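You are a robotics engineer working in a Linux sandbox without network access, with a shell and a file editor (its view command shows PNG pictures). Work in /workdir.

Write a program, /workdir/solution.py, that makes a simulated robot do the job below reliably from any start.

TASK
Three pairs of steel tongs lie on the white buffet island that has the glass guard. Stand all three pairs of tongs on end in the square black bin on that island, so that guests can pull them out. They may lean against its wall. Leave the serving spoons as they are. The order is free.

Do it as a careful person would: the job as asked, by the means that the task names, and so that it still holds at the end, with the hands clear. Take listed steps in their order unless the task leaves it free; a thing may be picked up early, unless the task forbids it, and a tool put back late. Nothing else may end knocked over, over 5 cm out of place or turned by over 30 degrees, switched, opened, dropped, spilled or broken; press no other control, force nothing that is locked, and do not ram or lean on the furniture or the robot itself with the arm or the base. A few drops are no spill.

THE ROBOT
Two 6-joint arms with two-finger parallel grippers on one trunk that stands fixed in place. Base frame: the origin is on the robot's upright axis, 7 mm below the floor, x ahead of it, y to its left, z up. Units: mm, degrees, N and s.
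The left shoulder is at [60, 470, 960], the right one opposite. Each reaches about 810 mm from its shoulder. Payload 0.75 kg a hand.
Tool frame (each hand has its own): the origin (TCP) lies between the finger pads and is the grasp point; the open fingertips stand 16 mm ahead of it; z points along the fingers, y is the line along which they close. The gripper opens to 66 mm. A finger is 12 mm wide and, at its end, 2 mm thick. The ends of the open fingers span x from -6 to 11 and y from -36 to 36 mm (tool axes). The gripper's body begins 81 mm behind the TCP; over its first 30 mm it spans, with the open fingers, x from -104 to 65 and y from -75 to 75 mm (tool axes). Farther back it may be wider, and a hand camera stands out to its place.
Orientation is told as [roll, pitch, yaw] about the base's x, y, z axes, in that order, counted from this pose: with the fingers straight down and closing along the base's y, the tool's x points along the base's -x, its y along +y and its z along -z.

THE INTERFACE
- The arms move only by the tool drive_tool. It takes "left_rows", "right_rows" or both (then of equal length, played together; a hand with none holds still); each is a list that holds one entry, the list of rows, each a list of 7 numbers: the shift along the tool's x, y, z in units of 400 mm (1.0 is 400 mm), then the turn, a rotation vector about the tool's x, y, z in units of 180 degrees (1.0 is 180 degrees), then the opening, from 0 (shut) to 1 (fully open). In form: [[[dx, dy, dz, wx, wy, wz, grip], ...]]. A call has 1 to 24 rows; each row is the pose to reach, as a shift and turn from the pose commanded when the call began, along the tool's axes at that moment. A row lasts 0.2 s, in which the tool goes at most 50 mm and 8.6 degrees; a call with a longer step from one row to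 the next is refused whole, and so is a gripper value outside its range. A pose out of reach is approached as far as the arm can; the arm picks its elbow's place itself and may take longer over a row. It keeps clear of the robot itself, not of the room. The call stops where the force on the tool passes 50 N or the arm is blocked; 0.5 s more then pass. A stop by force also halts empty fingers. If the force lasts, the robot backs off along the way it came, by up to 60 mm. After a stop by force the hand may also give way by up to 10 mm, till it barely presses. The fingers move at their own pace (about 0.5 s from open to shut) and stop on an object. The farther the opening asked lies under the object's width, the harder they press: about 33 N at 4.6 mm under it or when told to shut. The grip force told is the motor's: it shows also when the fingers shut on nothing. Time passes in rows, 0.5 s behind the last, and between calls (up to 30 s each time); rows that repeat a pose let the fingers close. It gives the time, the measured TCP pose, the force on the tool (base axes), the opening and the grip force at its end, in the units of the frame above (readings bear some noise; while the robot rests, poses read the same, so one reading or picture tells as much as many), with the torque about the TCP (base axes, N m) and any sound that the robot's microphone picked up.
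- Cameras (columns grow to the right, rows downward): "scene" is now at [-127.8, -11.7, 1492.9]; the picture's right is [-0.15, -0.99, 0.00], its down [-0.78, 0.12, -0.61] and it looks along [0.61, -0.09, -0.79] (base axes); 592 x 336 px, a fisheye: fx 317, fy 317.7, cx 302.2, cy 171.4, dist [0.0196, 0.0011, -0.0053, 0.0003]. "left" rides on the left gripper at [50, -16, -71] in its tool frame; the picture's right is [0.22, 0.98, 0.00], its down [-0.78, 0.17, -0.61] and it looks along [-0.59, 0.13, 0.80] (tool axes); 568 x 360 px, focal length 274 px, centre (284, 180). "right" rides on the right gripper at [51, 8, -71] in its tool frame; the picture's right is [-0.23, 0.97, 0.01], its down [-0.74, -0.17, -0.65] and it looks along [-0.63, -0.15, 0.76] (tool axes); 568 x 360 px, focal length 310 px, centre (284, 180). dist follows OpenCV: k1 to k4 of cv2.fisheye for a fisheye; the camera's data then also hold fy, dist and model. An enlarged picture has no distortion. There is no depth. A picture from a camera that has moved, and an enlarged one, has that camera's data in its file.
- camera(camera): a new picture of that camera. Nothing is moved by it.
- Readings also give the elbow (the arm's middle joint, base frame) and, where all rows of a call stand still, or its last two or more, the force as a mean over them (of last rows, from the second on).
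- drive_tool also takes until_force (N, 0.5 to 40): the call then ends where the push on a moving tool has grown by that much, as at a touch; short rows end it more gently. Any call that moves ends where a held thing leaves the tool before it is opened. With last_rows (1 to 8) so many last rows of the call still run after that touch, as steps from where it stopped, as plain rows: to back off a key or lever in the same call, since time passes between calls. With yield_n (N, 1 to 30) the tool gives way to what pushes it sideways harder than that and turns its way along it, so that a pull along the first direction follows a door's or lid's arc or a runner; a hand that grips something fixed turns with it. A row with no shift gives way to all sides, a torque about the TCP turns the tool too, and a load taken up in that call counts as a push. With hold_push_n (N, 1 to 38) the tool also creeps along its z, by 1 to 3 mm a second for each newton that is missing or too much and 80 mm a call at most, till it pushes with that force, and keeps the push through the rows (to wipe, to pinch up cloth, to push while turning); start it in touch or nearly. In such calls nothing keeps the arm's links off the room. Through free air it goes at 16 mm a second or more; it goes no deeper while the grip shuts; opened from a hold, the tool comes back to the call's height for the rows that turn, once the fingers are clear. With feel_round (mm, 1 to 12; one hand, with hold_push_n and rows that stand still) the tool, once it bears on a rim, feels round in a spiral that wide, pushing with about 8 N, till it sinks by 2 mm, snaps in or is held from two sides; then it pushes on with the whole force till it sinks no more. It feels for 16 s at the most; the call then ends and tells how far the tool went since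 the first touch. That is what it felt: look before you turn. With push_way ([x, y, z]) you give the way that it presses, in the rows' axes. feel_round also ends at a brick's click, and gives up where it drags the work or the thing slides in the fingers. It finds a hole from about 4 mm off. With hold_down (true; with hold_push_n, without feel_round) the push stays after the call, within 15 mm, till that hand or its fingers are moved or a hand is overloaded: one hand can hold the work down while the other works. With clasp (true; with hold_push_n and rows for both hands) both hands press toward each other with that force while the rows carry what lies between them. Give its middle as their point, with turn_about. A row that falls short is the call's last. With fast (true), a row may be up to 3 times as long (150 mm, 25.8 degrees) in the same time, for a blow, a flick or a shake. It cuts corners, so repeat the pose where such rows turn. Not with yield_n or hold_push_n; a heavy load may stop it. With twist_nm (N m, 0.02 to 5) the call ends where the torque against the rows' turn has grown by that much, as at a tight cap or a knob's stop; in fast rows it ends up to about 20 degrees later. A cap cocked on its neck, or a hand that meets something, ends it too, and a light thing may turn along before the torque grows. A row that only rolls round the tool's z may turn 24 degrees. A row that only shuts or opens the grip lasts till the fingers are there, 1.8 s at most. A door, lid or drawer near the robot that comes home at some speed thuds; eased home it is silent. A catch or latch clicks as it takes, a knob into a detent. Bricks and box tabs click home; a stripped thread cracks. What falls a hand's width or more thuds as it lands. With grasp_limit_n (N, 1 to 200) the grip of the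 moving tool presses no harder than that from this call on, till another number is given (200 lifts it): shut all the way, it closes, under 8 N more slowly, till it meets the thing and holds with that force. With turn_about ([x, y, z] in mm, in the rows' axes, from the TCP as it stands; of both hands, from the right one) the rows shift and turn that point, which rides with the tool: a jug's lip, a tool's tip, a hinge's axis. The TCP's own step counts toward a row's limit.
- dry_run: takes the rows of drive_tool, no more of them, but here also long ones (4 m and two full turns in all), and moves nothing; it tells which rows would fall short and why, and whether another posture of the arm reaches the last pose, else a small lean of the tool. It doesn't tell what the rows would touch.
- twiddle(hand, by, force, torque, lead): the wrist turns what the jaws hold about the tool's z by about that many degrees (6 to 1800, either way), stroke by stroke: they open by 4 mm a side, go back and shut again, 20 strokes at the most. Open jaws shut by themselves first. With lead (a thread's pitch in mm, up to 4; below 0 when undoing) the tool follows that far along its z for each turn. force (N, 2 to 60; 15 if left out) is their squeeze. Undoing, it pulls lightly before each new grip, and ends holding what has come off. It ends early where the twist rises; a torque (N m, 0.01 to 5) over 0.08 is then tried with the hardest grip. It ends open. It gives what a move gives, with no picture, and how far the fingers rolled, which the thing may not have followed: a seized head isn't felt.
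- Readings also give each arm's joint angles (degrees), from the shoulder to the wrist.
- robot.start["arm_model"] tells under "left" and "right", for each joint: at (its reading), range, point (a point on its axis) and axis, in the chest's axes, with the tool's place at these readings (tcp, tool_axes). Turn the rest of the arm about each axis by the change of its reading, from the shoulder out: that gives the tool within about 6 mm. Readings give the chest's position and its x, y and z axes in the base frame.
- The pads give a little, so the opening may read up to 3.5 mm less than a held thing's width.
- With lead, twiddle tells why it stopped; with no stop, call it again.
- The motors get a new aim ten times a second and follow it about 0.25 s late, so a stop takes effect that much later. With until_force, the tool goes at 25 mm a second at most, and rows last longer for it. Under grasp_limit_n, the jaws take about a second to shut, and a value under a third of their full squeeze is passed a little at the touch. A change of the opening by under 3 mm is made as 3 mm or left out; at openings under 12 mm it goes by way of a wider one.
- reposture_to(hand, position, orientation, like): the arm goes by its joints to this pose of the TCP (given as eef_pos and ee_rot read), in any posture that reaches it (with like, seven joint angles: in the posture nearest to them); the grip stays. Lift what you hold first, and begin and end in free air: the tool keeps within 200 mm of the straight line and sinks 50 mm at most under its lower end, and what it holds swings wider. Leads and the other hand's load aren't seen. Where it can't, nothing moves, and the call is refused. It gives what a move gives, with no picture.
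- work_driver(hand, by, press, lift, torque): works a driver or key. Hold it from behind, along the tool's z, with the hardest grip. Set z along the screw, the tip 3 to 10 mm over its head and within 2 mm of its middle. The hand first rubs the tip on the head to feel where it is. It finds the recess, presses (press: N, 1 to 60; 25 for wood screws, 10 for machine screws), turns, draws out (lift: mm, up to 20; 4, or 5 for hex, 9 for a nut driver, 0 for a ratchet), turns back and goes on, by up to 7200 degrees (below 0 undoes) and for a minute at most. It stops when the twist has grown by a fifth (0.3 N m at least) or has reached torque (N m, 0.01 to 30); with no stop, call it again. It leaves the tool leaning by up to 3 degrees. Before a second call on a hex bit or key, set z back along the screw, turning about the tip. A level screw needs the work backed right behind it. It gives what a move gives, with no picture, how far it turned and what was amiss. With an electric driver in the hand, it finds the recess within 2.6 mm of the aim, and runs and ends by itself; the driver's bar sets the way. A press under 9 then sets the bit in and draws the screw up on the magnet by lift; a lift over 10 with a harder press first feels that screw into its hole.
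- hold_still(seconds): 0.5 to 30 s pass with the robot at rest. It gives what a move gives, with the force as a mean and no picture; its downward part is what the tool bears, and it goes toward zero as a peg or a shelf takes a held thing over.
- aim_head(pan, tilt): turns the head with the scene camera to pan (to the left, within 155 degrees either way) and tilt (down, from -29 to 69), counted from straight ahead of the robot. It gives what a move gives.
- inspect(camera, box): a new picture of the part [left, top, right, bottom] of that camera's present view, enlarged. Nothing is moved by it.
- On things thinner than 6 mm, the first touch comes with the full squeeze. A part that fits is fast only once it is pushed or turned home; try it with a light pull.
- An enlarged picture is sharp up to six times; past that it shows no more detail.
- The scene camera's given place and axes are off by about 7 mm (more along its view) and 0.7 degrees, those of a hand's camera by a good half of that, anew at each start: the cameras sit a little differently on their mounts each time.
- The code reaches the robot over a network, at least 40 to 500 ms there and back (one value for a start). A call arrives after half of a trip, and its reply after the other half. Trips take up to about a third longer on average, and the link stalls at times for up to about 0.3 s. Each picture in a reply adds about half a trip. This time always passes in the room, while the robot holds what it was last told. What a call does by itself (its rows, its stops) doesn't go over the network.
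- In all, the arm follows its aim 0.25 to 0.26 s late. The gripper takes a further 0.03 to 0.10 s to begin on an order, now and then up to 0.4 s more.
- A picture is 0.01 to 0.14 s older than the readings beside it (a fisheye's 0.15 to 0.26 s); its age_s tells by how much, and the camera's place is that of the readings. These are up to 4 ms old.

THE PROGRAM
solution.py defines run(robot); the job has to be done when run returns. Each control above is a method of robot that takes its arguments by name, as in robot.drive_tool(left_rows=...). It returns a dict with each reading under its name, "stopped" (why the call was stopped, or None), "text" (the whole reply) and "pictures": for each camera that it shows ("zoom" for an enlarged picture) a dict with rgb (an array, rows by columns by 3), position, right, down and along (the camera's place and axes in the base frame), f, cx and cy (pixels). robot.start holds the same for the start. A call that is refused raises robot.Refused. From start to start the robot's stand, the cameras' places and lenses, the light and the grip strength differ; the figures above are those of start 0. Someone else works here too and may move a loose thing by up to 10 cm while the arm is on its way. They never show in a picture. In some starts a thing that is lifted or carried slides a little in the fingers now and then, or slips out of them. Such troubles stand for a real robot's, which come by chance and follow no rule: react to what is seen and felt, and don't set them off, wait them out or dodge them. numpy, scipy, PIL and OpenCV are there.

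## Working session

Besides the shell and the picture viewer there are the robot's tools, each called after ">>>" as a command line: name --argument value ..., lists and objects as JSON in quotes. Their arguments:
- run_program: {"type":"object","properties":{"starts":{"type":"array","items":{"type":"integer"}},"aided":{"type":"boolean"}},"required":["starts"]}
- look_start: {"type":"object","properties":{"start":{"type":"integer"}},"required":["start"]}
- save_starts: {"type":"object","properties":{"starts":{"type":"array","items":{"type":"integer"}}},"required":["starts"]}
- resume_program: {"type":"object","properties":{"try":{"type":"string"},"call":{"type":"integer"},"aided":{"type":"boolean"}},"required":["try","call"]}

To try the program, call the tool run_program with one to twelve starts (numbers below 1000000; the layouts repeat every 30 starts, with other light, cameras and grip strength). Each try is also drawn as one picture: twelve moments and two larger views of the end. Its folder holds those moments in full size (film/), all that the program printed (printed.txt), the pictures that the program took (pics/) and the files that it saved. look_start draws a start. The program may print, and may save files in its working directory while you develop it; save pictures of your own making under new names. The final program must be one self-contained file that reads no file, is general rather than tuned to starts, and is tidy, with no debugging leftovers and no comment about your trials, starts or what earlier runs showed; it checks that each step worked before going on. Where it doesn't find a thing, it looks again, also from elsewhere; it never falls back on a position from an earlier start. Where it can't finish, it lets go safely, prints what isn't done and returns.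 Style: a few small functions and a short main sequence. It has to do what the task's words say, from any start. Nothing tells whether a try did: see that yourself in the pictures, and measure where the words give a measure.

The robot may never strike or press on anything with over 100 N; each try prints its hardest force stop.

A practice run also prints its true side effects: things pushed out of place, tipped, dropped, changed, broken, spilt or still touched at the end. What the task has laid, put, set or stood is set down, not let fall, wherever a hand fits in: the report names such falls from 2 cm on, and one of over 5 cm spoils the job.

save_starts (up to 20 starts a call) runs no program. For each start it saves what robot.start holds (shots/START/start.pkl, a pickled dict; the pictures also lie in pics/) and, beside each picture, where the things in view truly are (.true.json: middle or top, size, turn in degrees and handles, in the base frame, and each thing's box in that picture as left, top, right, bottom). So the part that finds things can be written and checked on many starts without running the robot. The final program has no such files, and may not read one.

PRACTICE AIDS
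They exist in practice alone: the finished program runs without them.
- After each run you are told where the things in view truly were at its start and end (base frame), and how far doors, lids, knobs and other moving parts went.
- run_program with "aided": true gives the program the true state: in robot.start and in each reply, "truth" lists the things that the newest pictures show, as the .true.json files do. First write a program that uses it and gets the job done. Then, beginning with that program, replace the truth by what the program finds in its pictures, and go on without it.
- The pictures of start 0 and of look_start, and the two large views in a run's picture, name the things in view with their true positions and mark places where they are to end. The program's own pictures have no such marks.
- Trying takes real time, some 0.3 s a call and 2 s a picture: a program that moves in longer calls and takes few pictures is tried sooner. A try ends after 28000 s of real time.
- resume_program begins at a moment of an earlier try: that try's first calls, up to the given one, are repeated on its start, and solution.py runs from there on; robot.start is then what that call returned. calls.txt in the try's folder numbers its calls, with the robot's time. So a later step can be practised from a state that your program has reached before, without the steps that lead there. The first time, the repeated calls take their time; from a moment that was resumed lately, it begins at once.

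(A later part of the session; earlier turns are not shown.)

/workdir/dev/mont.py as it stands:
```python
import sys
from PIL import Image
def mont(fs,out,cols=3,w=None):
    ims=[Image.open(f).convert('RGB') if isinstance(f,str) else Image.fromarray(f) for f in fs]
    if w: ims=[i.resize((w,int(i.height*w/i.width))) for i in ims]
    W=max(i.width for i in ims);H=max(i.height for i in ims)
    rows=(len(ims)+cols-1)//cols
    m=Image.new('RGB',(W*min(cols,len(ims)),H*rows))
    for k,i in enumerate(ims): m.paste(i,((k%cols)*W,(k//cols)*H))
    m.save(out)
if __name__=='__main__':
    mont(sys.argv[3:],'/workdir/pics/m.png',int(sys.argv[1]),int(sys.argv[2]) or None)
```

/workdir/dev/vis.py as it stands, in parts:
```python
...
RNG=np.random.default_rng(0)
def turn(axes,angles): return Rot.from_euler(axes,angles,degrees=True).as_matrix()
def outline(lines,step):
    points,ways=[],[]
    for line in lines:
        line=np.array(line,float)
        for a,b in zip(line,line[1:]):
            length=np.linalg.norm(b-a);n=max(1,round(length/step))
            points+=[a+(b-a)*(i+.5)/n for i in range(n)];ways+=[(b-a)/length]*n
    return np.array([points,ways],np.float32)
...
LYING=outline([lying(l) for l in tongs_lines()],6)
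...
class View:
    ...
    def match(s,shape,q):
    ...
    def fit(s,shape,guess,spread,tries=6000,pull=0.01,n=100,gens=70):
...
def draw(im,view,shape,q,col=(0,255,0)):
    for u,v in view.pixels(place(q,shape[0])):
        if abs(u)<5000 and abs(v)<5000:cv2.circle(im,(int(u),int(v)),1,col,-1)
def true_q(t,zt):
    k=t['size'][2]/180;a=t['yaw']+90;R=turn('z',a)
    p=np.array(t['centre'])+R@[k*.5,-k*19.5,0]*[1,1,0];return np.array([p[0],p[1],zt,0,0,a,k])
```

>>> run_program --starts '[2,3,4,9,11,16]' --aided true

```text
start 2: the program ran to its end; ended at 44 s after 35 calls; force stops 0; side effects: island tongs is still touched; island tongs/arm is still touched; picture: runs/008_start2/film.png
truly, at the start (base frame, mm): pastry tongs middle [392.0, 117.0, 903.0], turned 38.0 degrees; left peel bin middle [489.0, 12.0, 952.0], turned -55.0 degrees; pastry tongs middle [491.0, 171.0, 903.0], turned 38.0 degrees; pastry tongs middle [621.0, 135.0, 903.0], turned 38.0 degrees; tongs arm middle [411.0, 152.0, 905.0], turned to -0.0 degrees (shut 0.0, open 16.0); tongs arm middle [509.0, 206.0, 905.0], turned to -0.0 degrees (shut 0.0, open 16.0)
truly, at the end (base frame, mm): pastry tongs middle [421.0, 98.0, 1158.0], turned 42.0 degrees; left peel bin middle [489.0, 12.0, 952.0], turned -55.0 degrees; pastry tongs middle [491.0, 171.0, 903.0], turned 38.0 degrees; pastry tongs middle [621.0, 135.0, 903.0], turned 38.0 degrees; tongs arm middle [436.0, 96.0, 1146.0], turned to 16.0 degrees (shut 0.0, open 16.0); tongs arm middle [509.0, 206.0, 905.0], turned to -0.0 degrees (shut 0.0, open 16.0); tongs arm middle [640.0, 170.0, 905.0], turned to -0.0 degrees (shut 0.0, open 16.0)
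truly, parts that move: tongs arm turns from 0 (shut) to 16 (open) degrees: -0 at the start, -0 to -0 on the way, -0 at the end; tongs arm turns from 0 (shut) to 16 (open) degrees: -0 at the start, -0 to -0 on the way, -0 at the end; tongs arm turns from 0 (shut) to 16 (open) degrees: -0 at the start, -0 to -0 on the way, -0 at the end; tongs arm turns from 0 (shut) to 16 (open) degrees: 16 at the start, 16 to 16 on the way, 16 at the end; tongs arm turns from 0 (shut) to 16 (open) degrees: 16 at the start, 16 to 16 on the way, 16 at the end; tongs arm turns from 0 (shut) to 16 (open) degrees: 16 at the start, 16 to 16 on the way, 16 at the end; tongs arm turns from 0 (shut) to 16 (open) degrees: 10 at the start, 9.4 to 10 on the way, 9.4 at the end; tongs arm turns from 0 (shut) to 16 (open) degrees: 9.1 at the start, 9.1 to 9.1 on the way, 9.1 at the end

start 3: the program ran to its end; ended at 28 s after 35 calls; force stops 0; side effects: none; picture: runs/008_start3/film.png
truly, at the start (base frame, mm): pastry tongs middle [425.0, 83.0, 914.0], turned 42.0 degrees; left peel bin middle [544.0, -32.0, 969.0], turned -49.0 degrees; pastry tongs middle [540.0, 119.0, 914.0], turned 41.0 degrees; pastry tongs middle [673.0, 91.0, 914.0], turned 41.0 degrees; tongs arm middle [443.0, 123.0, 915.0], turned to -0.0 degrees (shut 0.0, open 16.0)
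truly, at the end (base frame, mm): pastry tongs middle [401.0, 110.0, 989.0], turned 56.0 degrees; left peel bin middle [544.0, -32.0, 969.0], turned -49.0 degrees; pastry tongs middle [540.0, 119.0, 914.0], turned 41.0 degrees; pastry tongs middle [673.0, 91.0, 914.0], turned 41.0 degrees; tongs arm middle [424.0, 143.0, 971.0], turned to -0.0 degrees (shut 0.0, open 16.0); tongs arm middle [559.0, 160.0, 915.0], turned to -0.0 degrees (shut 0.0, open 16.0); tongs arm middle [692.0, 132.0, 915.0], turned to -0.0 degrees (shut 0.0, open 16.0)
truly, parts that move: tongs arm turns from 0 (shut) to 16 (open) degrees: -0 at the start, -0 to -0 on the way, -0 at the end; tongs arm turns from 0 (shut) to 16 (open) degrees: -0 at the start, -0 to -0 on the way, -0 at the end; tongs arm turns from 0 (shut) to 16 (open) degrees: -0 at the start, -0 to -0 on the way, -0 at the end; tongs arm turns from 0 (shut) to 16 (open) degrees: -0 at the start, -0 to -0 on the way, -0 at the end; tongs arm turns from 0 (shut) to 16 (open) degrees: 16 at the start, 16 to 16 on the way, 16 at the end; tongs arm turns from 0 (shut) to 16 (open) degrees: 16 at the start, 16 to 16 on the way, 16 at the end; tongs arm turns from 0 (shut) to 16 (open) degrees: 16 at the start, 16 to 16 on the way, 16 at the end; tongs arm turns from 0 (shut) to 16 (open) degrees: 6 at the start, 5.6 to 6 on the way, 5.6 at the end

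start 4: the program ran to its end; ended at 28 s after 35 calls; force stops 0; side effects: none; picture: runs/008_start4/film.png
truly, at the start (base frame, mm): pastry tongs middle [409.0, 149.0, 922.0], turned 49.0 degrees; left peel bin middle [524.0, 42.0, 973.0], turned -47.0 degrees; pastry tongs middle [495.0, 203.0, 922.0], turned 49.0 degrees; pastry tongs middle [631.0, 192.0, 922.0], turned 49.0 degrees; tongs arm middle [421.0, 188.0, 924.0], turned to -0.0 degrees (shut 0.0, open 16.0); tongs arm middle [508.0, 243.0, 924.0], turned to -0.0 degrees (shut 0.0, open 16.0)
truly, at the end (base frame, mm): pastry tongs middle [458.0, 189.0, 922.0], turned -134.0 degrees; left peel bin middle [525.0, 40.0, 973.0], turned -46.0 degrees; pastry tongs middle [496.0, 204.0, 922.0], turned 48.0 degrees; pastry tongs middle [631.0, 192.0, 922.0], turned 49.0 degrees; tongs arm middle [443.0, 151.0, 924.0], turned to -0.0 degrees (shut 0.0, open 16.0); tongs arm middle [508.0, 243.0, 924.0], turned to -0.0 degrees (shut 0.0, open 16.0); tongs arm middle [643.0, 231.0, 924.0], turned to -0.0 degrees (shut 0.0, open 16.0)
truly, parts that move: tongs arm turns from 0 (shut) to 16 (open) degrees: -0 at the start, -0 to -0 on the way, -0 at the end; tongs arm turns from 0 (shut) to 16 (open) degrees: -0 at the start, -0 to -0 on the way, -0 at the end; tongs arm turns from 0 (shut) to 16 (open) degrees: -0 at the start, -0 to -0 on the way, -0 at the end; tongs arm turns from 0 (shut) to 16 (open) degrees: 16 at the start, 16 to 16 on the way, 16 at the end; tongs arm turns from 0 (shut) to 16 (open) degrees: 16 at the start, 16 to 16 on the way, 16 at the end; tongs arm turns from 0 (shut) to 16 (open) degrees: 16 at the start, 16 to 16 on the way, 16 at the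 end; tongs arm turns from 0 (shut) to 16 (open) degrees: 12.5 at the start, 12.2 to 12.5 on the way, 12.2 at the end; tongs arm turns from 0 (shut) to 16 (open) degrees: 12.1 at the start, 12.1 to 12.1 on the way, 12.1 at the end

start 9: the program ran to its end; ended at 45 s after 35 calls; force stops 0; side effects: none; picture: runs/008_start9/film.png
truly, at the start (base frame, mm): pastry tongs middle [425.0, 48.0, 907.0], turned 39.0 degrees; left peel bin middle [517.0, -60.0, 954.0], turned -61.0 degrees; pastry tongs middle [514.0, 98.0, 907.0], turned 39.0 degrees; pastry tongs middle [645.0, 63.0, 907.0], turned 39.0 degrees; tongs arm middle [442.0, 82.0, 908.0], turned to -0.0 degrees (shut 0.0, open 16.0); tongs arm middle [531.0, 132.0, 908.0], turned to -0.0 degrees (shut 0.0, open 16.0)
truly, at the end (base frame, mm): pastry tongs middle [432.0, -14.0, 907.0], turned 101.0 degrees; left peel bin middle [517.0, -60.0, 954.0], turned -61.0 degrees; pastry tongs middle [514.0, 98.0, 907.0], turned 39.0 degrees; pastry tongs middle [645.0, 63.0, 907.0], turned 39.0 degrees; tongs arm middle [410.0, 18.0, 908.0], turned to -0.0 degrees (shut 0.0, open 16.0); tongs arm middle [531.0, 132.0, 908.0], turned to -0.0 degrees (shut 0.0, open 16.0); tongs arm middle [662.0, 97.0, 908.0], turned to -0.0 degrees (shut 0.0, open 16.0)
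truly, parts that move: tongs arm turns from 0 (shut) to 16 (open) degrees: -0 at the start, -0 to -0 on the way, -0 at the end; tongs arm turns from 0 (shut) to 16 (open) degrees: -0 at the start, -0 to -0 on the way, -0 at the end; tongs arm turns from 0 (shut) to 16 (open) degrees: -0 at the start, -0 to -0 on the way, -0 at the end; tongs arm turns from 0 (shut) to 16 (open) degrees: 15.8 at the start, 15.8 to 15.8 on the way, 15.8 at the end; tongs arm turns from 0 (shut) to 16 (open) degrees: 15.7 at the start, 15.7 to 15.7 on the way, 15.7 at the end; tongs arm turns from 0 (shut) to 16 (open) degrees: 15.7 at the start, 15.7 to 15.7 on the way, 15.7 at the end; tongs arm turns from 0 (shut) to 16 (open) degrees: 15.7 at the start, 15.7 to 15.7 on the way, 15.7 at the end; tongs arm turns from 0 (shut) to 16 (open) degrees: -0 at the start, -0 to -0 on the way, 0 at the end

start 11: the program ran to its end; ended at 47 s after 35 calls; force stops 0; side effects: island tongs on the floor; picture: runs/008_start11/film.png
truly, at the start (base frame, mm): pastry tongs middle [431.0, 150.0, 913.0], turned 42.0 degrees; left peel bin middle [532.0, 36.0, 964.0], turned -35.0 degrees; pastry tongs middle [520.0, 190.0, 913.0], turned 42.0 degrees; pastry tongs middle [654.0, 164.0, 913.0], turned 42.0 degrees; tongs arm middle [447.0, 187.0, 914.0], turned to -0.0 degrees (shut 0.0, open 16.0); tongs arm middle [536.0, 227.0, 914.0], turned to -0.0 degrees (shut 0.0, open 16.0)
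truly, at the end (base frame, mm): pastry tongs middle [422.0, -123.0, 13.0], turned 33.0 degrees; left peel bin middle [532.0, 36.0, 964.0], turned -35.0 degrees; pastry tongs middle [520.0, 190.0, 913.0], turned 42.0 degrees; pastry tongs middle [654.0, 164.0, 913.0], turned 42.0 degrees; tongs arm middle [536.0, 227.0, 914.0], turned to -0.0 degrees (shut 0.0, open 16.0); tongs arm middle [671.0, 201.0, 914.0], turned to -0.0 degrees (shut 0.0, open 16.0)
truly, parts that move: tongs arm turns from 0 (shut) to 16 (open) degrees: -0 at the start, -0 to -0 on the way, -0 at the end; tongs arm turns from 0 (shut) to 16 (open) degrees: -0 at the start, -0 to -0 on the way, -0 at the end; tongs arm turns from 0 (shut) to 16 (open) degrees: -0 at the start, -0 to -0 on the way, -0 at the end; tongs arm turns from 0 (shut) to 16 (open) degrees: 16 at the start, 16 to 16 on the way, 16 at the end; tongs arm turns from 0 (shut) to 16 (open) degrees: 16 at the start, 16 to 16 on the way, 16 at the end; tongs arm turns from 0 (shut) to 16 (open) degrees: 8.5 at the start, 7.7 to 8.5 on the way, 7.7 at the end; tongs arm turns from 0 (shut) to 16 (open) degrees: 7.5 at the start, 7.5 to 7.5 on the way, 7.5 at the end; tongs arm turns from 0 (shut) to 16 (open) degrees: 7.5 at the start, 7.5 to 7.5 on the way, 7.5 at the end

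start 16: the program ran to its end; ended at 31 s after 35 calls; force stops 0; side effects: island tongs is still touched; island tongs/arm is still touched; picture: runs/008_start16/film.png
truly, at the start (base frame, mm): pastry tongs middle [406.0, 163.0, 906.0], turned 48.0 degrees; left peel bin middle [512.0, 56.0, 955.0], turned -45.0 degrees; pastry tongs middle [490.0, 212.0, 906.0], turned 48.0 degrees; pastry tongs middle [626.0, 199.0, 906.0], turned 48.0 degrees; tongs arm middle [419.0, 201.0, 907.0], turned to -0.0 degrees (shut 0.0, open 16.0); tongs arm middle [503.0, 250.0, 907.0], turned to -0.0 degrees (shut 0.0, open 16.0)
truly, at the end (base frame, mm): pastry tongs middle [439.0, 146.0, 1162.0], turned 55.0 degrees; left peel bin middle [512.0, 56.0, 955.0], turned -45.0 degrees; pastry tongs middle [490.0, 212.0, 906.0], turned 48.0 degrees; pastry tongs middle [626.0, 199.0, 906.0], turned 48.0 degrees; tongs arm middle [456.0, 145.0, 1152.0], turned to 16.0 degrees (shut 0.0, open 16.0); tongs arm middle [503.0, 250.0, 907.0], turned to -0.0 degrees (shut 0.0, open 16.0); tongs arm middle [639.0, 236.0, 907.0], turned to -0.0 degrees (shut 0.0, open 16.0)
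truly, parts that move: tongs arm turns from 0 (shut) to 16 (open) degrees: -0 at the start, -0 to -0 on the way, -0 at the end; tongs arm turns from 0 (shut) to 16 (open) degrees: -0 at the start, -0 to -0 on the way, -0 at the end; tongs arm turns from 0 (shut) to 16 (open) degrees: -0 at the start, -0 to -0 on the way, -0 at the end; tongs arm turns from 0 (shut) to 16 (open) degrees: 16 at the start, 16 to 16 on the way, 16 at the end; tongs arm turns from 0 (shut) to 16 (open) degrees: 16 at the start, 16 to 16 on the way, 16 at the end; tongs arm turns from 0 (shut) to 16 (open) degrees: 16 at the start, 16 to 16 on the way, 16 at the end; tongs arm turns from 0 (shut) to 16 (open) degrees: 12.1 at the start, 12.1 to 12.1 on the way, 12.1 at the end; tongs arm turns from 0 (shut) to 16 (open) degrees: 11.9 at the start, 11.7 to 11.9 on the way, 11.7 at the end
```

```bash
cd /workdir/runs; for d in 008*; do echo $d; grep -E "^##|touch|^\[|leant|left the|thud" $d/out.txt | cut -c1-230; done
```

```text
008_start11
[-0.2 -2.9 -6.  -0.8 -2.7  1.4  0. ] 0.38721243
touch    t=14.7 p=[476.1 122.9 916.4] err=[ 0.4 -2.5 18. ] ang=[ 0.1  0.3 -0. ] F=[-10.1, 8.5, -3.9] w=56.1 gf=0.0 stopped in row 5 (left hand): the force on the tool changed by as much as was asked; the commanded pose now lies on
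shut     t=16.9 p=[475.6 122.3 918. ] err=[-0.5 -0.6  1.6] ang=[0.1 0.1 0. ] F=[-11.9, 9.6, -0.5] w=16.2 gf=28.9  heard: thud
## firm lean 90 now 16.0 w 16.2 tilt 26 h 54 piv [-24.9  -1.4  24.6]
## lim1 lean 90 now 7.7 w 21.1 tilt 26 h 55 piv [-24.9  -1.1  24.3]
## up lean 90 now 7.5 w 21.8 tilt 27 h 180 piv [-23.8  -2.2  22.9]
## pitch lean 74 now 7.5 w 21.8 tilt 14 h 196 piv [-22.5  -3.6  23.7]
## firm lean 74 now 16.0 w 16.2 tilt 14 h 197 piv [-23.5  -3.4  24. ]
         t=36.4 p=[ 426.7  181.2 1095.9] err=[ 0.4 -0.2  0.2] ang=[-0.1 -0.1  0. ] F=[-7.7, 6.2, -5.9] w=23.8 gf=0.0  heard: thud, thud, thud
008_start16
[-3.6 -0.4  1.6 -2.7  0.5 -3.2  0. ] 0.5442562
touch    t=11.1 p=[444.9 143.1 911.5] err=[ 0.3 -0.6 10.1] ang=[ 0.  -0.1  0.3] F=[-4.3, 5.1, -3.2] w=56.1 gf=0.1 stopped in row 7 (left hand): the force on the tool changed by as much as was asked; the commanded pose now lies on 
shut     t=12.9 p=[443.6 144.3 911.8] err=[-1.3  1.2  0.3] ang=[0.8 0.5 0. ] F=[-5.1, 3.8, -0.3] w=14.9 gf=33.2  heard: thud
## firm lean 90 now 16.0 w 14.9 tilt 29 h 63 piv [-28.1   6.9  30.7]
## lim1 lean 74 now 11.9 w 18.3 tilt 29 h 64 piv [-32.7   8.   18.7]
## up lean 39 now 10.6 w 19.2 tilt 31 h 188 piv [-30.6   6.8  -2.5]
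## pitch lean 56 now 10.6 w 19.2 tilt 14 h 207 piv [-31.7   5.4  -2.9]
## firm lean 56 now 16.0 w 14.9 tilt 14 h 207 piv [-31.6   5.5  -2.6]
## pos lean -7 now 7.7 w 21.1 tilt 14 h 207 piv [  6.9   4.4 -24.2]
         t=27.2 p=[ 390.6  193.  1099.3] err=[ 0.3 -0.3  0.1] ang=[-0.1 -0.1 -0. ] F=[-10.4, 9.4, -2.4] w=15.2 gf=33.3  heard: thud
## firm lean -7 now 16.0 w 15.2 tilt 14 h 207 piv [  7.3   4.4 -24.2]
## high lean -53 now 16.0 w 14.9 tilt 59 h 312 piv [  6.2   7.7 -27. ]
008_start2
[-2.8  0.8  5.6 -0.6  0.8 -0.1  0. ] 0.4289547
touch    t=14.4 p=[428.2  93.2 910.1] err=[-1.5 -0.8  6.4] ang=[ 0.2  0.3 -0.2] F=[-5.0, 5.2, -3.5] w=55.9 gf=0.0 stopped in row 8 (left hand): the force on the tool changed by as much as was asked; the commanded pose now lies on 
shut     t=16.5 p=[427.   92.9 911. ] err=[-1.2 -0.3  0.9] ang=[0.7 0.1 0. ] F=[-5.4, 6.3, 0.3] w=15.0 gf=24.7  heard: thud
## firm lean 90 now 16.0 w 15.0 tilt 29 h 68 piv [-27.8   3.2  30.4]
## lim1 lean 70 now 9.4 w 19.6 tilt 29 h 70 piv [-32.1   3.1  18. ]
## up lean 4 now 8.2 w 20.7 tilt 31 h 191 piv [ -9.8   2.6 -22. ]
## pitch lean 10 now 8.2 w 20.7 tilt 15 h 210 piv [ -2.5   2.4 -25.1]
## firm lean 10 now 16.0 w 15.0 tilt 14 h 211 piv [ -3.1   1.7 -25.4]
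## pos lean 3 now 7.7 w 21.2 tilt 14 h 211 piv [  2.7   1.3 -24.6]
         t=37.7 p=[ 384.6  153.2 1100.8] err=[ 0.1 -0.3  0. ] ang=[0. 0. 0.] F=[-0.8, 0.1, -0.5] w=15.2 gf=24.6  heard: thud
## firm lean 3 now 16.0 w 15.2 tilt 14 h 211 piv [  2.1   2.2 -25.5]
## high lean -43 now 16.0 w 15.2 tilt 60 h 317 piv [  1.7   3.3 -25. ]
008_start3
[  8.8 -11.6 -12.6  -1.3  -3.9  -1.5   0. ] 0.41340843
touch    t=10.0 p=[482.6  42.2 914.3] err=[ 1.6 -3.5 22.8] ang=[-0.5 -0.4 -0.1] F=[9.9, -8.5, 1.3] w=56.0 gf=0.1 stopped in row 3 (left hand): the force on the tool changed by as much as was asked; the commanded pose now lies on t
shut     t=11.6 p=[481.7  43.1 913.8] err=[-0.9  0.9 -0.5] ang=[0.1 0.3 0.1] F=[-3.2, 3.1, -0.3] w=18.9 gf=27.4  heard: thud
## firm lean 82 now 16.0 w 18.9 tilt 25 h 48 piv [-16.2   4.   16.8]
## lim1 lean 82 now 5.9 w 23.6 tilt 24 h 48 piv [-17.8   3.7  12.5]
## up lean 12 now 3.1 w 25.0 tilt 26 h 169 piv [ -1.6   1.6 -14.1]
## pitch lean 5 now 2.7 w 25.0 tilt 15 h 195 piv [  7.5  -0.6 -14.6]
         t=20.6 p=[ 432.7  102.4 1094. ] err=[-0.1  0.1  0.2] ang=[0.1 0.1 0.1] F=[-16.3, 15.5, -11.9] w=18.9 gf=24.8  heard: thud
## firm lean 2 now 16.0 w 18.9 tilt 15 h 195 piv [  8.5  -0.7 -15.7]
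## pos lean 6 now -0.0 w 26.9 tilt 15 h 195 piv [16.1  4.4  9.2]
## firm lean 1 now -0.0 w 0.0 tilt 15 h 195 piv [31.9  0.1  6.2]
008_start4
[-7.2  1.7  1.1  1.3 -1.  -0.8  0. ] 0.42366648
touch    t=9.5 p=[448.1 134.4 927.1] err=[-0.1  0.4 11.2] ang=[ 0.  -0.1 -0. ] F=[-6.4, 6.5, -3.4] w=56.1 gf=0.0 stopped in row 6 (left hand): the force on the tool changed by as much as was asked; the commanded pose now lies on t
shut     t=11.3 p=[446.9 134.3 927.2] err=[-1.2 -0.1  0.1] ang=[-0.1  0.6  0.2] F=[-8.3, 6.5, 0.7] w=15.5 gf=32.8  heard: thud
## firm lean 82 now 16.0 w 15.5 tilt 27 h 62 piv [-33.   -2.1  31.3]
## lim1 lean 90 now 12.2 w 18.6 tilt 27 h 63 piv [-34.   -1.5  30.1]
## up lean 90 now 11.0 w 19.8 tilt 29 h 188 piv [-33.5  -1.1  29.6]
## pitch lean 74 now 11.0 w 19.8 tilt 14 h 204 piv [-33.2  -0.5  29.6]
## firm lean 74 now 16.0 w 15.5 tilt 14 h 205 piv [-34.3   0.1  29.3]
         t=22.8 p=[ 392.2  182.9 1112.6] err=[-0.2 -0.5 -0.5] ang=[-0.1  0.1  0.1] F=[-4.1, 2.3, -5.2] w=22.3 gf=0.1  heard: thud
008_start9
[ 13.2 -11.9  -1.3  -0.4  -3.4  -0.5   0. ] 0.67069393
touch    t=15.2 p=[479.5  10.8 916.6] err=[ 1.5 -2.1 19.5] ang=[-0.1 -0.1 -0.1] F=[-13.2, 13.6, -4.7] w=55.9 gf=0.0 stopped in row 4 (left hand): the force on the tool changed by as much as was asked; the commanded pose now lies o
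shut     t=17.1 p=[480.9  10.9 921.9] err=[1.4 0.1 5.3] ang=[ 0.1 -0.1  0.3] F=[-17.5, 18.1, -4.3] w=16.7 gf=19.8  heard: thud
## firm lean 82 now 15.7 w 16.8 tilt 25 h 54 piv [-5.4  2.  21. ]
         t=21.6 p=[468.2  24.  947. ] err=[-2.5  2.5 -0.7] ang=[ 0.3  0.8 -0.1] F=[-13.9, 14.3, -5.2] w=9.9 gf=0.1 stopped in row 4 (left hand): the held thing left the tool; the commanded pose is now the measured one stopped in r
## lim1 lean 90 now 0.0 w 9.9 tilt 25 h 53 piv [-8.  24.6 54.2]
```

```bash
cd /workdir/dev && cat > t2.py <<'EOF'
from vis import *
from mont import mont
import pickle,glob,time
from scipy.optimize import minimize
np.set_printoptions(precision=1,suppress=True,linewidth=200)
# bin shape from picked points (005 zoom 007) 
import json
from scipy.optimize import least_squares
from xlib import project
data=[]
for f in sorted(glob.glob('/workdir/runs/006*/log.pkl')):
    log=pickle.load(open(f,'rb'))
    z=[r for n,k,r in log if n=='inspect'][0]
    B=[t for t in z['truth'] if 'bin' in t['name']][0];zt=B['foot_top_z'][0]
    T=[true_q(t,zt) for t in sorted(z['truth'],key=lambda t:t['centre'][0]) if t['name']=='pastry tongs']
    v=View(z['pictures']['zoom'],blurs=(.7,1.5))
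    Q=np.array([v.fit(LYING,t,[35,35,0,0,0,15,.08])[0] for t in T[:2]]);d=(Q-T[:2]).mean(0)
    data.append((v,np.array([B['centre'][0]+d[0],B['centre'][1]+d[1],zt,0,0,B['yaw'],B['size'][2]/139+d[6]])))
def shape(a2,b2,c):
    out=[];rings=[]
    for a,b,z in((67,77.5,139),(a2,b2,1)):
        for s in(1,-1): out+=[[(s*a,12-b,z),(s*a,b-12,z)],[(12-a,s*b,z),(a-12,s*b,z)]]
        rings.append([(s*(a-c),t*(b-c),z) for s in(1,-1) for t in(1,-1)])
    return outline(out+list(zip(*rings)),8)
for a2,b2,c in[(50,58,3.5),(52,61,3.5),(54,63,3.5),(56,65,3.5),(58,67,3.5),(54,65,3.5),(54,61,3.5),(54,63,2.5),(54,63,4.5)]:
    r=[v.fit(shape(a2,b2,c),q,[10,10,0,0,0,5,.04],pull=0) for v,q in data]
    print(a2,b2,c,np.mean([s for q,s in r]).round(3),np.mean([q-d[1] for (q,s),d in zip(r,data)],0)*[1,1,1,1,1,1,100])
R0=np.diag([-1.,1,-1])
for h in('left','right'):
    A=[]
    for s in range(30):
        d=pickle.load(open(f'/workdir/shots/{s}/start.pkl','rb'));R=turn('xyz',d[h+'_ee_rot'])@R0;p=d['pictures'][h]
        A.append([*(R.T@(p['position']-d[h+'_eef_pos'])),*(100*R.T@p['along']),100*(R.T@p['right'])[0],p['f']])
    print(h,np.min(A,0),np.max(A,0))
print([(pickle.load(open(f'/workdir/shots/{s}/start.pkl','rb'))['pictures']['scene']['position']).tolist() for s in range(6)])
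print({(p['rgb'].shape,p.get('model')) for s in range(30) for p in pickle.load(open(f'/workdir/shots/{s}/start.pkl','rb'))['pictures'].values()})
EOF
python3 t2.py; grep -h touch ../runs/008_start2/out.txt | cut -c100-700
```

```text
50 58 3.5 0.637 [ 3.  -1.5  0.   0.   0.  -0.1 -1.9]
52 61 3.5 0.665 [ 0.6 -0.1  0.   0.   0.  -0.4 -1.2]
54 63 3.5 0.699 [ 0.1 -1.1  0.   0.   0.  -0.  -1.1]
56 65 3.5 0.739 [ 0.3 -0.7  0.   0.   0.   0.3 -1. ]
58 67 3.5 0.769 [ 1.2 -1.4  0.   0.   0.   0.8 -1.1]
54 65 3.5 0.722 [-0.2 -1.7  0.   0.   0.   0.4 -1. ]
54 61 3.5 0.691 [ 0.2 -0.   0.   0.   0.  -0.6 -1. ]
54 63 2.5 0.708 [ 3.5 -1.   0.   0.   0.  -0.4 -2.1]
54 63 4.5 0.695 [-3.6 -0.1  0.   0.   0.  -0.2 -0.3]
left [ 46.1 -19.5 -71.6 -63.8   7.3  76.1  14.9 254.6] [ 57.4  -8.  -64.5 -49.1  22.4  85.1  37.4 317.3]
right [ 45.8   6.5 -71.2 -63.8 -22.4  75.2 -34.8 251.2] [ 58.6  17.3 -65.2 -49.6  -7.9  85.  -15.8 318.1]
[[-127.8, -11.7, 1492.9], [-113.5, -13.2, 1518.4], [-116.0, 8.9, 1511.5], [-117.9, -17.5, 1510.0], [-115.5, 17.5, 1515.2], [-119.8, 7.2, 1503.8]]
{((336, 592, 3), 'fisheye'), ((360, 568, 3), None)}
 w=55.9 gf=0.0 stopped in row 8 (left hand): the force on the tool changed by as much as was asked; the commanded pose now lies on the row's line, as far along as the tool got stopped in row 8 (left hand): the force on the tool changed by as much as was asked; the commanded pose now lies on the row's line, as far along as the tool got
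```

```bash
cd /workdir/dev && sed -i 's/^for a2,b2,c in.*/for a2,b2,c in[(56,67,4.5),(56,69,4.5),(57,67,4.5),(58,67,4.5),(58,69,4.5),(60,69,4.5),(60,71,4.5),(62,72,4.5),(58,68,5.5),(58,68,4)]:/' t2.py && python3 t2.py | head -10
```

```text
56 67 4.5 0.747 [-2.9 -1.5  0.   0.   0.   0.5 -0. ]
56 69 4.5 0.781 [-1.  -1.9  0.   0.   0.   0.5 -0.6]
57 67 4.5 0.749 [-2.7 -0.6  0.   0.   0.   0.6  0.2]
58 67 4.5 0.759 [-1.1 -0.9  0.   0.   0.   0.6 -0.4]
58 69 4.5 0.775 [-1.  -1.6  0.   0.   0.   0.6 -0.6]
60 69 4.5 0.777 [-0.5 -1.7  0.   0.   0.   0.7 -0.7]
60 71 4.5 0.776 [ 2.7 -1.7  0.   0.   0.   0.1 -1.7]
62 72 4.5 0.76 [ 3.9 -1.9  0.   0.   0.  -0.2 -2.2]
58 68 5.5 0.754 [-2.6 -1.4  0.   0.   0.   0.2 -0. ]
58 68 4 0.774 [-0.3 -1.3  0.   0.   0.   1.  -0.6]
```

```bash
cd /workdir/dev && cat > t3.py <<'EOF'
from vis import *
from mont import mont
import pickle,glob,time
from scipy.optimize import least_squares
from scipy.ndimage import map_coordinates
np.set_printoptions(precision=1,suppress=True,linewidth=200)
R0=np.diag([-1.,1,-1]);V=[]
for s in range(30):
    d=pickle.load(open(f'/workdir/shots/{s}/start.pkl','rb'))
    for h in('left','right'):
        R=turn('xyz',d[h+'_ee_rot'])@R0;p=dict(d['pictures'][h]);p['position']=R.T@(p['position']-d[h+'_eef_pos'])
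        for k in('right','down','along'):p[k]=R.T@p[k]
        V.append(View(p,blurs=(1,3)))
def shape(m):
    l=np.array([(m[0],33,-25),(m[1],33,m[5]),(m[2],34,m[5]),(12,m[3],-15)])
    return outline([l,l*[1,-1,1]],3)
m=np.array([-20,-6,6,50,0,16.]);Q=np.tile([0,0,0,0,0,0,1.],(60,1))
best=None
for a in(-12,-18,-24,-30):
  for b in(42,47,52,57):
    mm=m.copy();mm[0]=a;mm[3]=b;sc=np.mean([v.fit(shape(mm),Q[0],[10,10,10,0,0,0,0],tries=1000,n=30,gens=20)[1] for v in V[:20]])
    if best is None or sc>best[0]:best=(sc,mm)
m=best[1];print(best)
for it in range(5):
    r=[v.fit(shape(m),[0,0,0,0,0,0,1],[14,14,14,0,0,0,0],tries=3000,n=50,gens=40) for v in V];Q=np.array([q for q,s in r])
    f=lambda m:np.mean([v.match(sh,q[None])[0] for sh in [shape(m)] for v,q in zip(V,Q)]);b=f(m)
    for k in range(300):
        t=m+RNG.normal(size=6)*RNG.choice([.2,.7,2])*(RNG.random(6)<.4);s=f(t)
        if s>b:b,m=s,t
    print(m,b,Q[:,:3].mean(0),Q[:,:3].std(0),min(s for q,s in r))
for s in(2,3,4,9,11,16):print(s,Q[2*s,:3],r[2*s][1])
ims=[]
for i in np.argsort([s for q,s in r])[[0,1,2,3,20,40]]:
    im=V[i].pic['rgb'].copy();draw(im,V[i],shape(m),Q[i]);ims.append(im)
mont(ims,'/workdir/pics/m.png',3)
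EOF
python3 t3.py
```

```text
(np.float32(0.8328203), array([-12.,  -6.,   6.,  47.,   0.,  16.]))
[-12.2  -5.    5.5  47.3   0.5  17. ] 0.8858697 [ 3.6 -0.7 -0.8] [3.6 2.9 3.8] 0.71721804
[-12.2  -5.    5.5  47.3   0.5  17. ] 0.9244877 [ 3.6 -0.8 -0.7] [3.6 2.9 3.7] 0.79751444
[-12.2  -5.    5.5  47.3   0.5  17. ] 0.9251419 [ 3.6 -0.9 -0.7] [3.6 2.9 3.7] 0.7994708
[-12.2  -5.    5.5  47.3   0.5  17. ] 0.9252819 [ 3.6 -0.9 -0.7] [3.6 2.9 3.7] 0.7956685
[-12.2  -5.    5.5  47.3   0.5  17. ] 0.92474693 [ 3.6 -0.8 -0.7] [3.6 2.9 3.8] 0.79659575
2 [ 5.2 -1.6 -5.8] 0.83424574
3 [ 3.2 -4.4  2.5] 0.9759733
4 [ 6.3 -5.  -3.4] 0.9810708
9 [-3.2  2.5  2. ] 1.0002635
11 [ 7.2 -3.5 -1.5] 0.92409873
16 [ 6.8 -2.2 -2.3] 0.8371138
```

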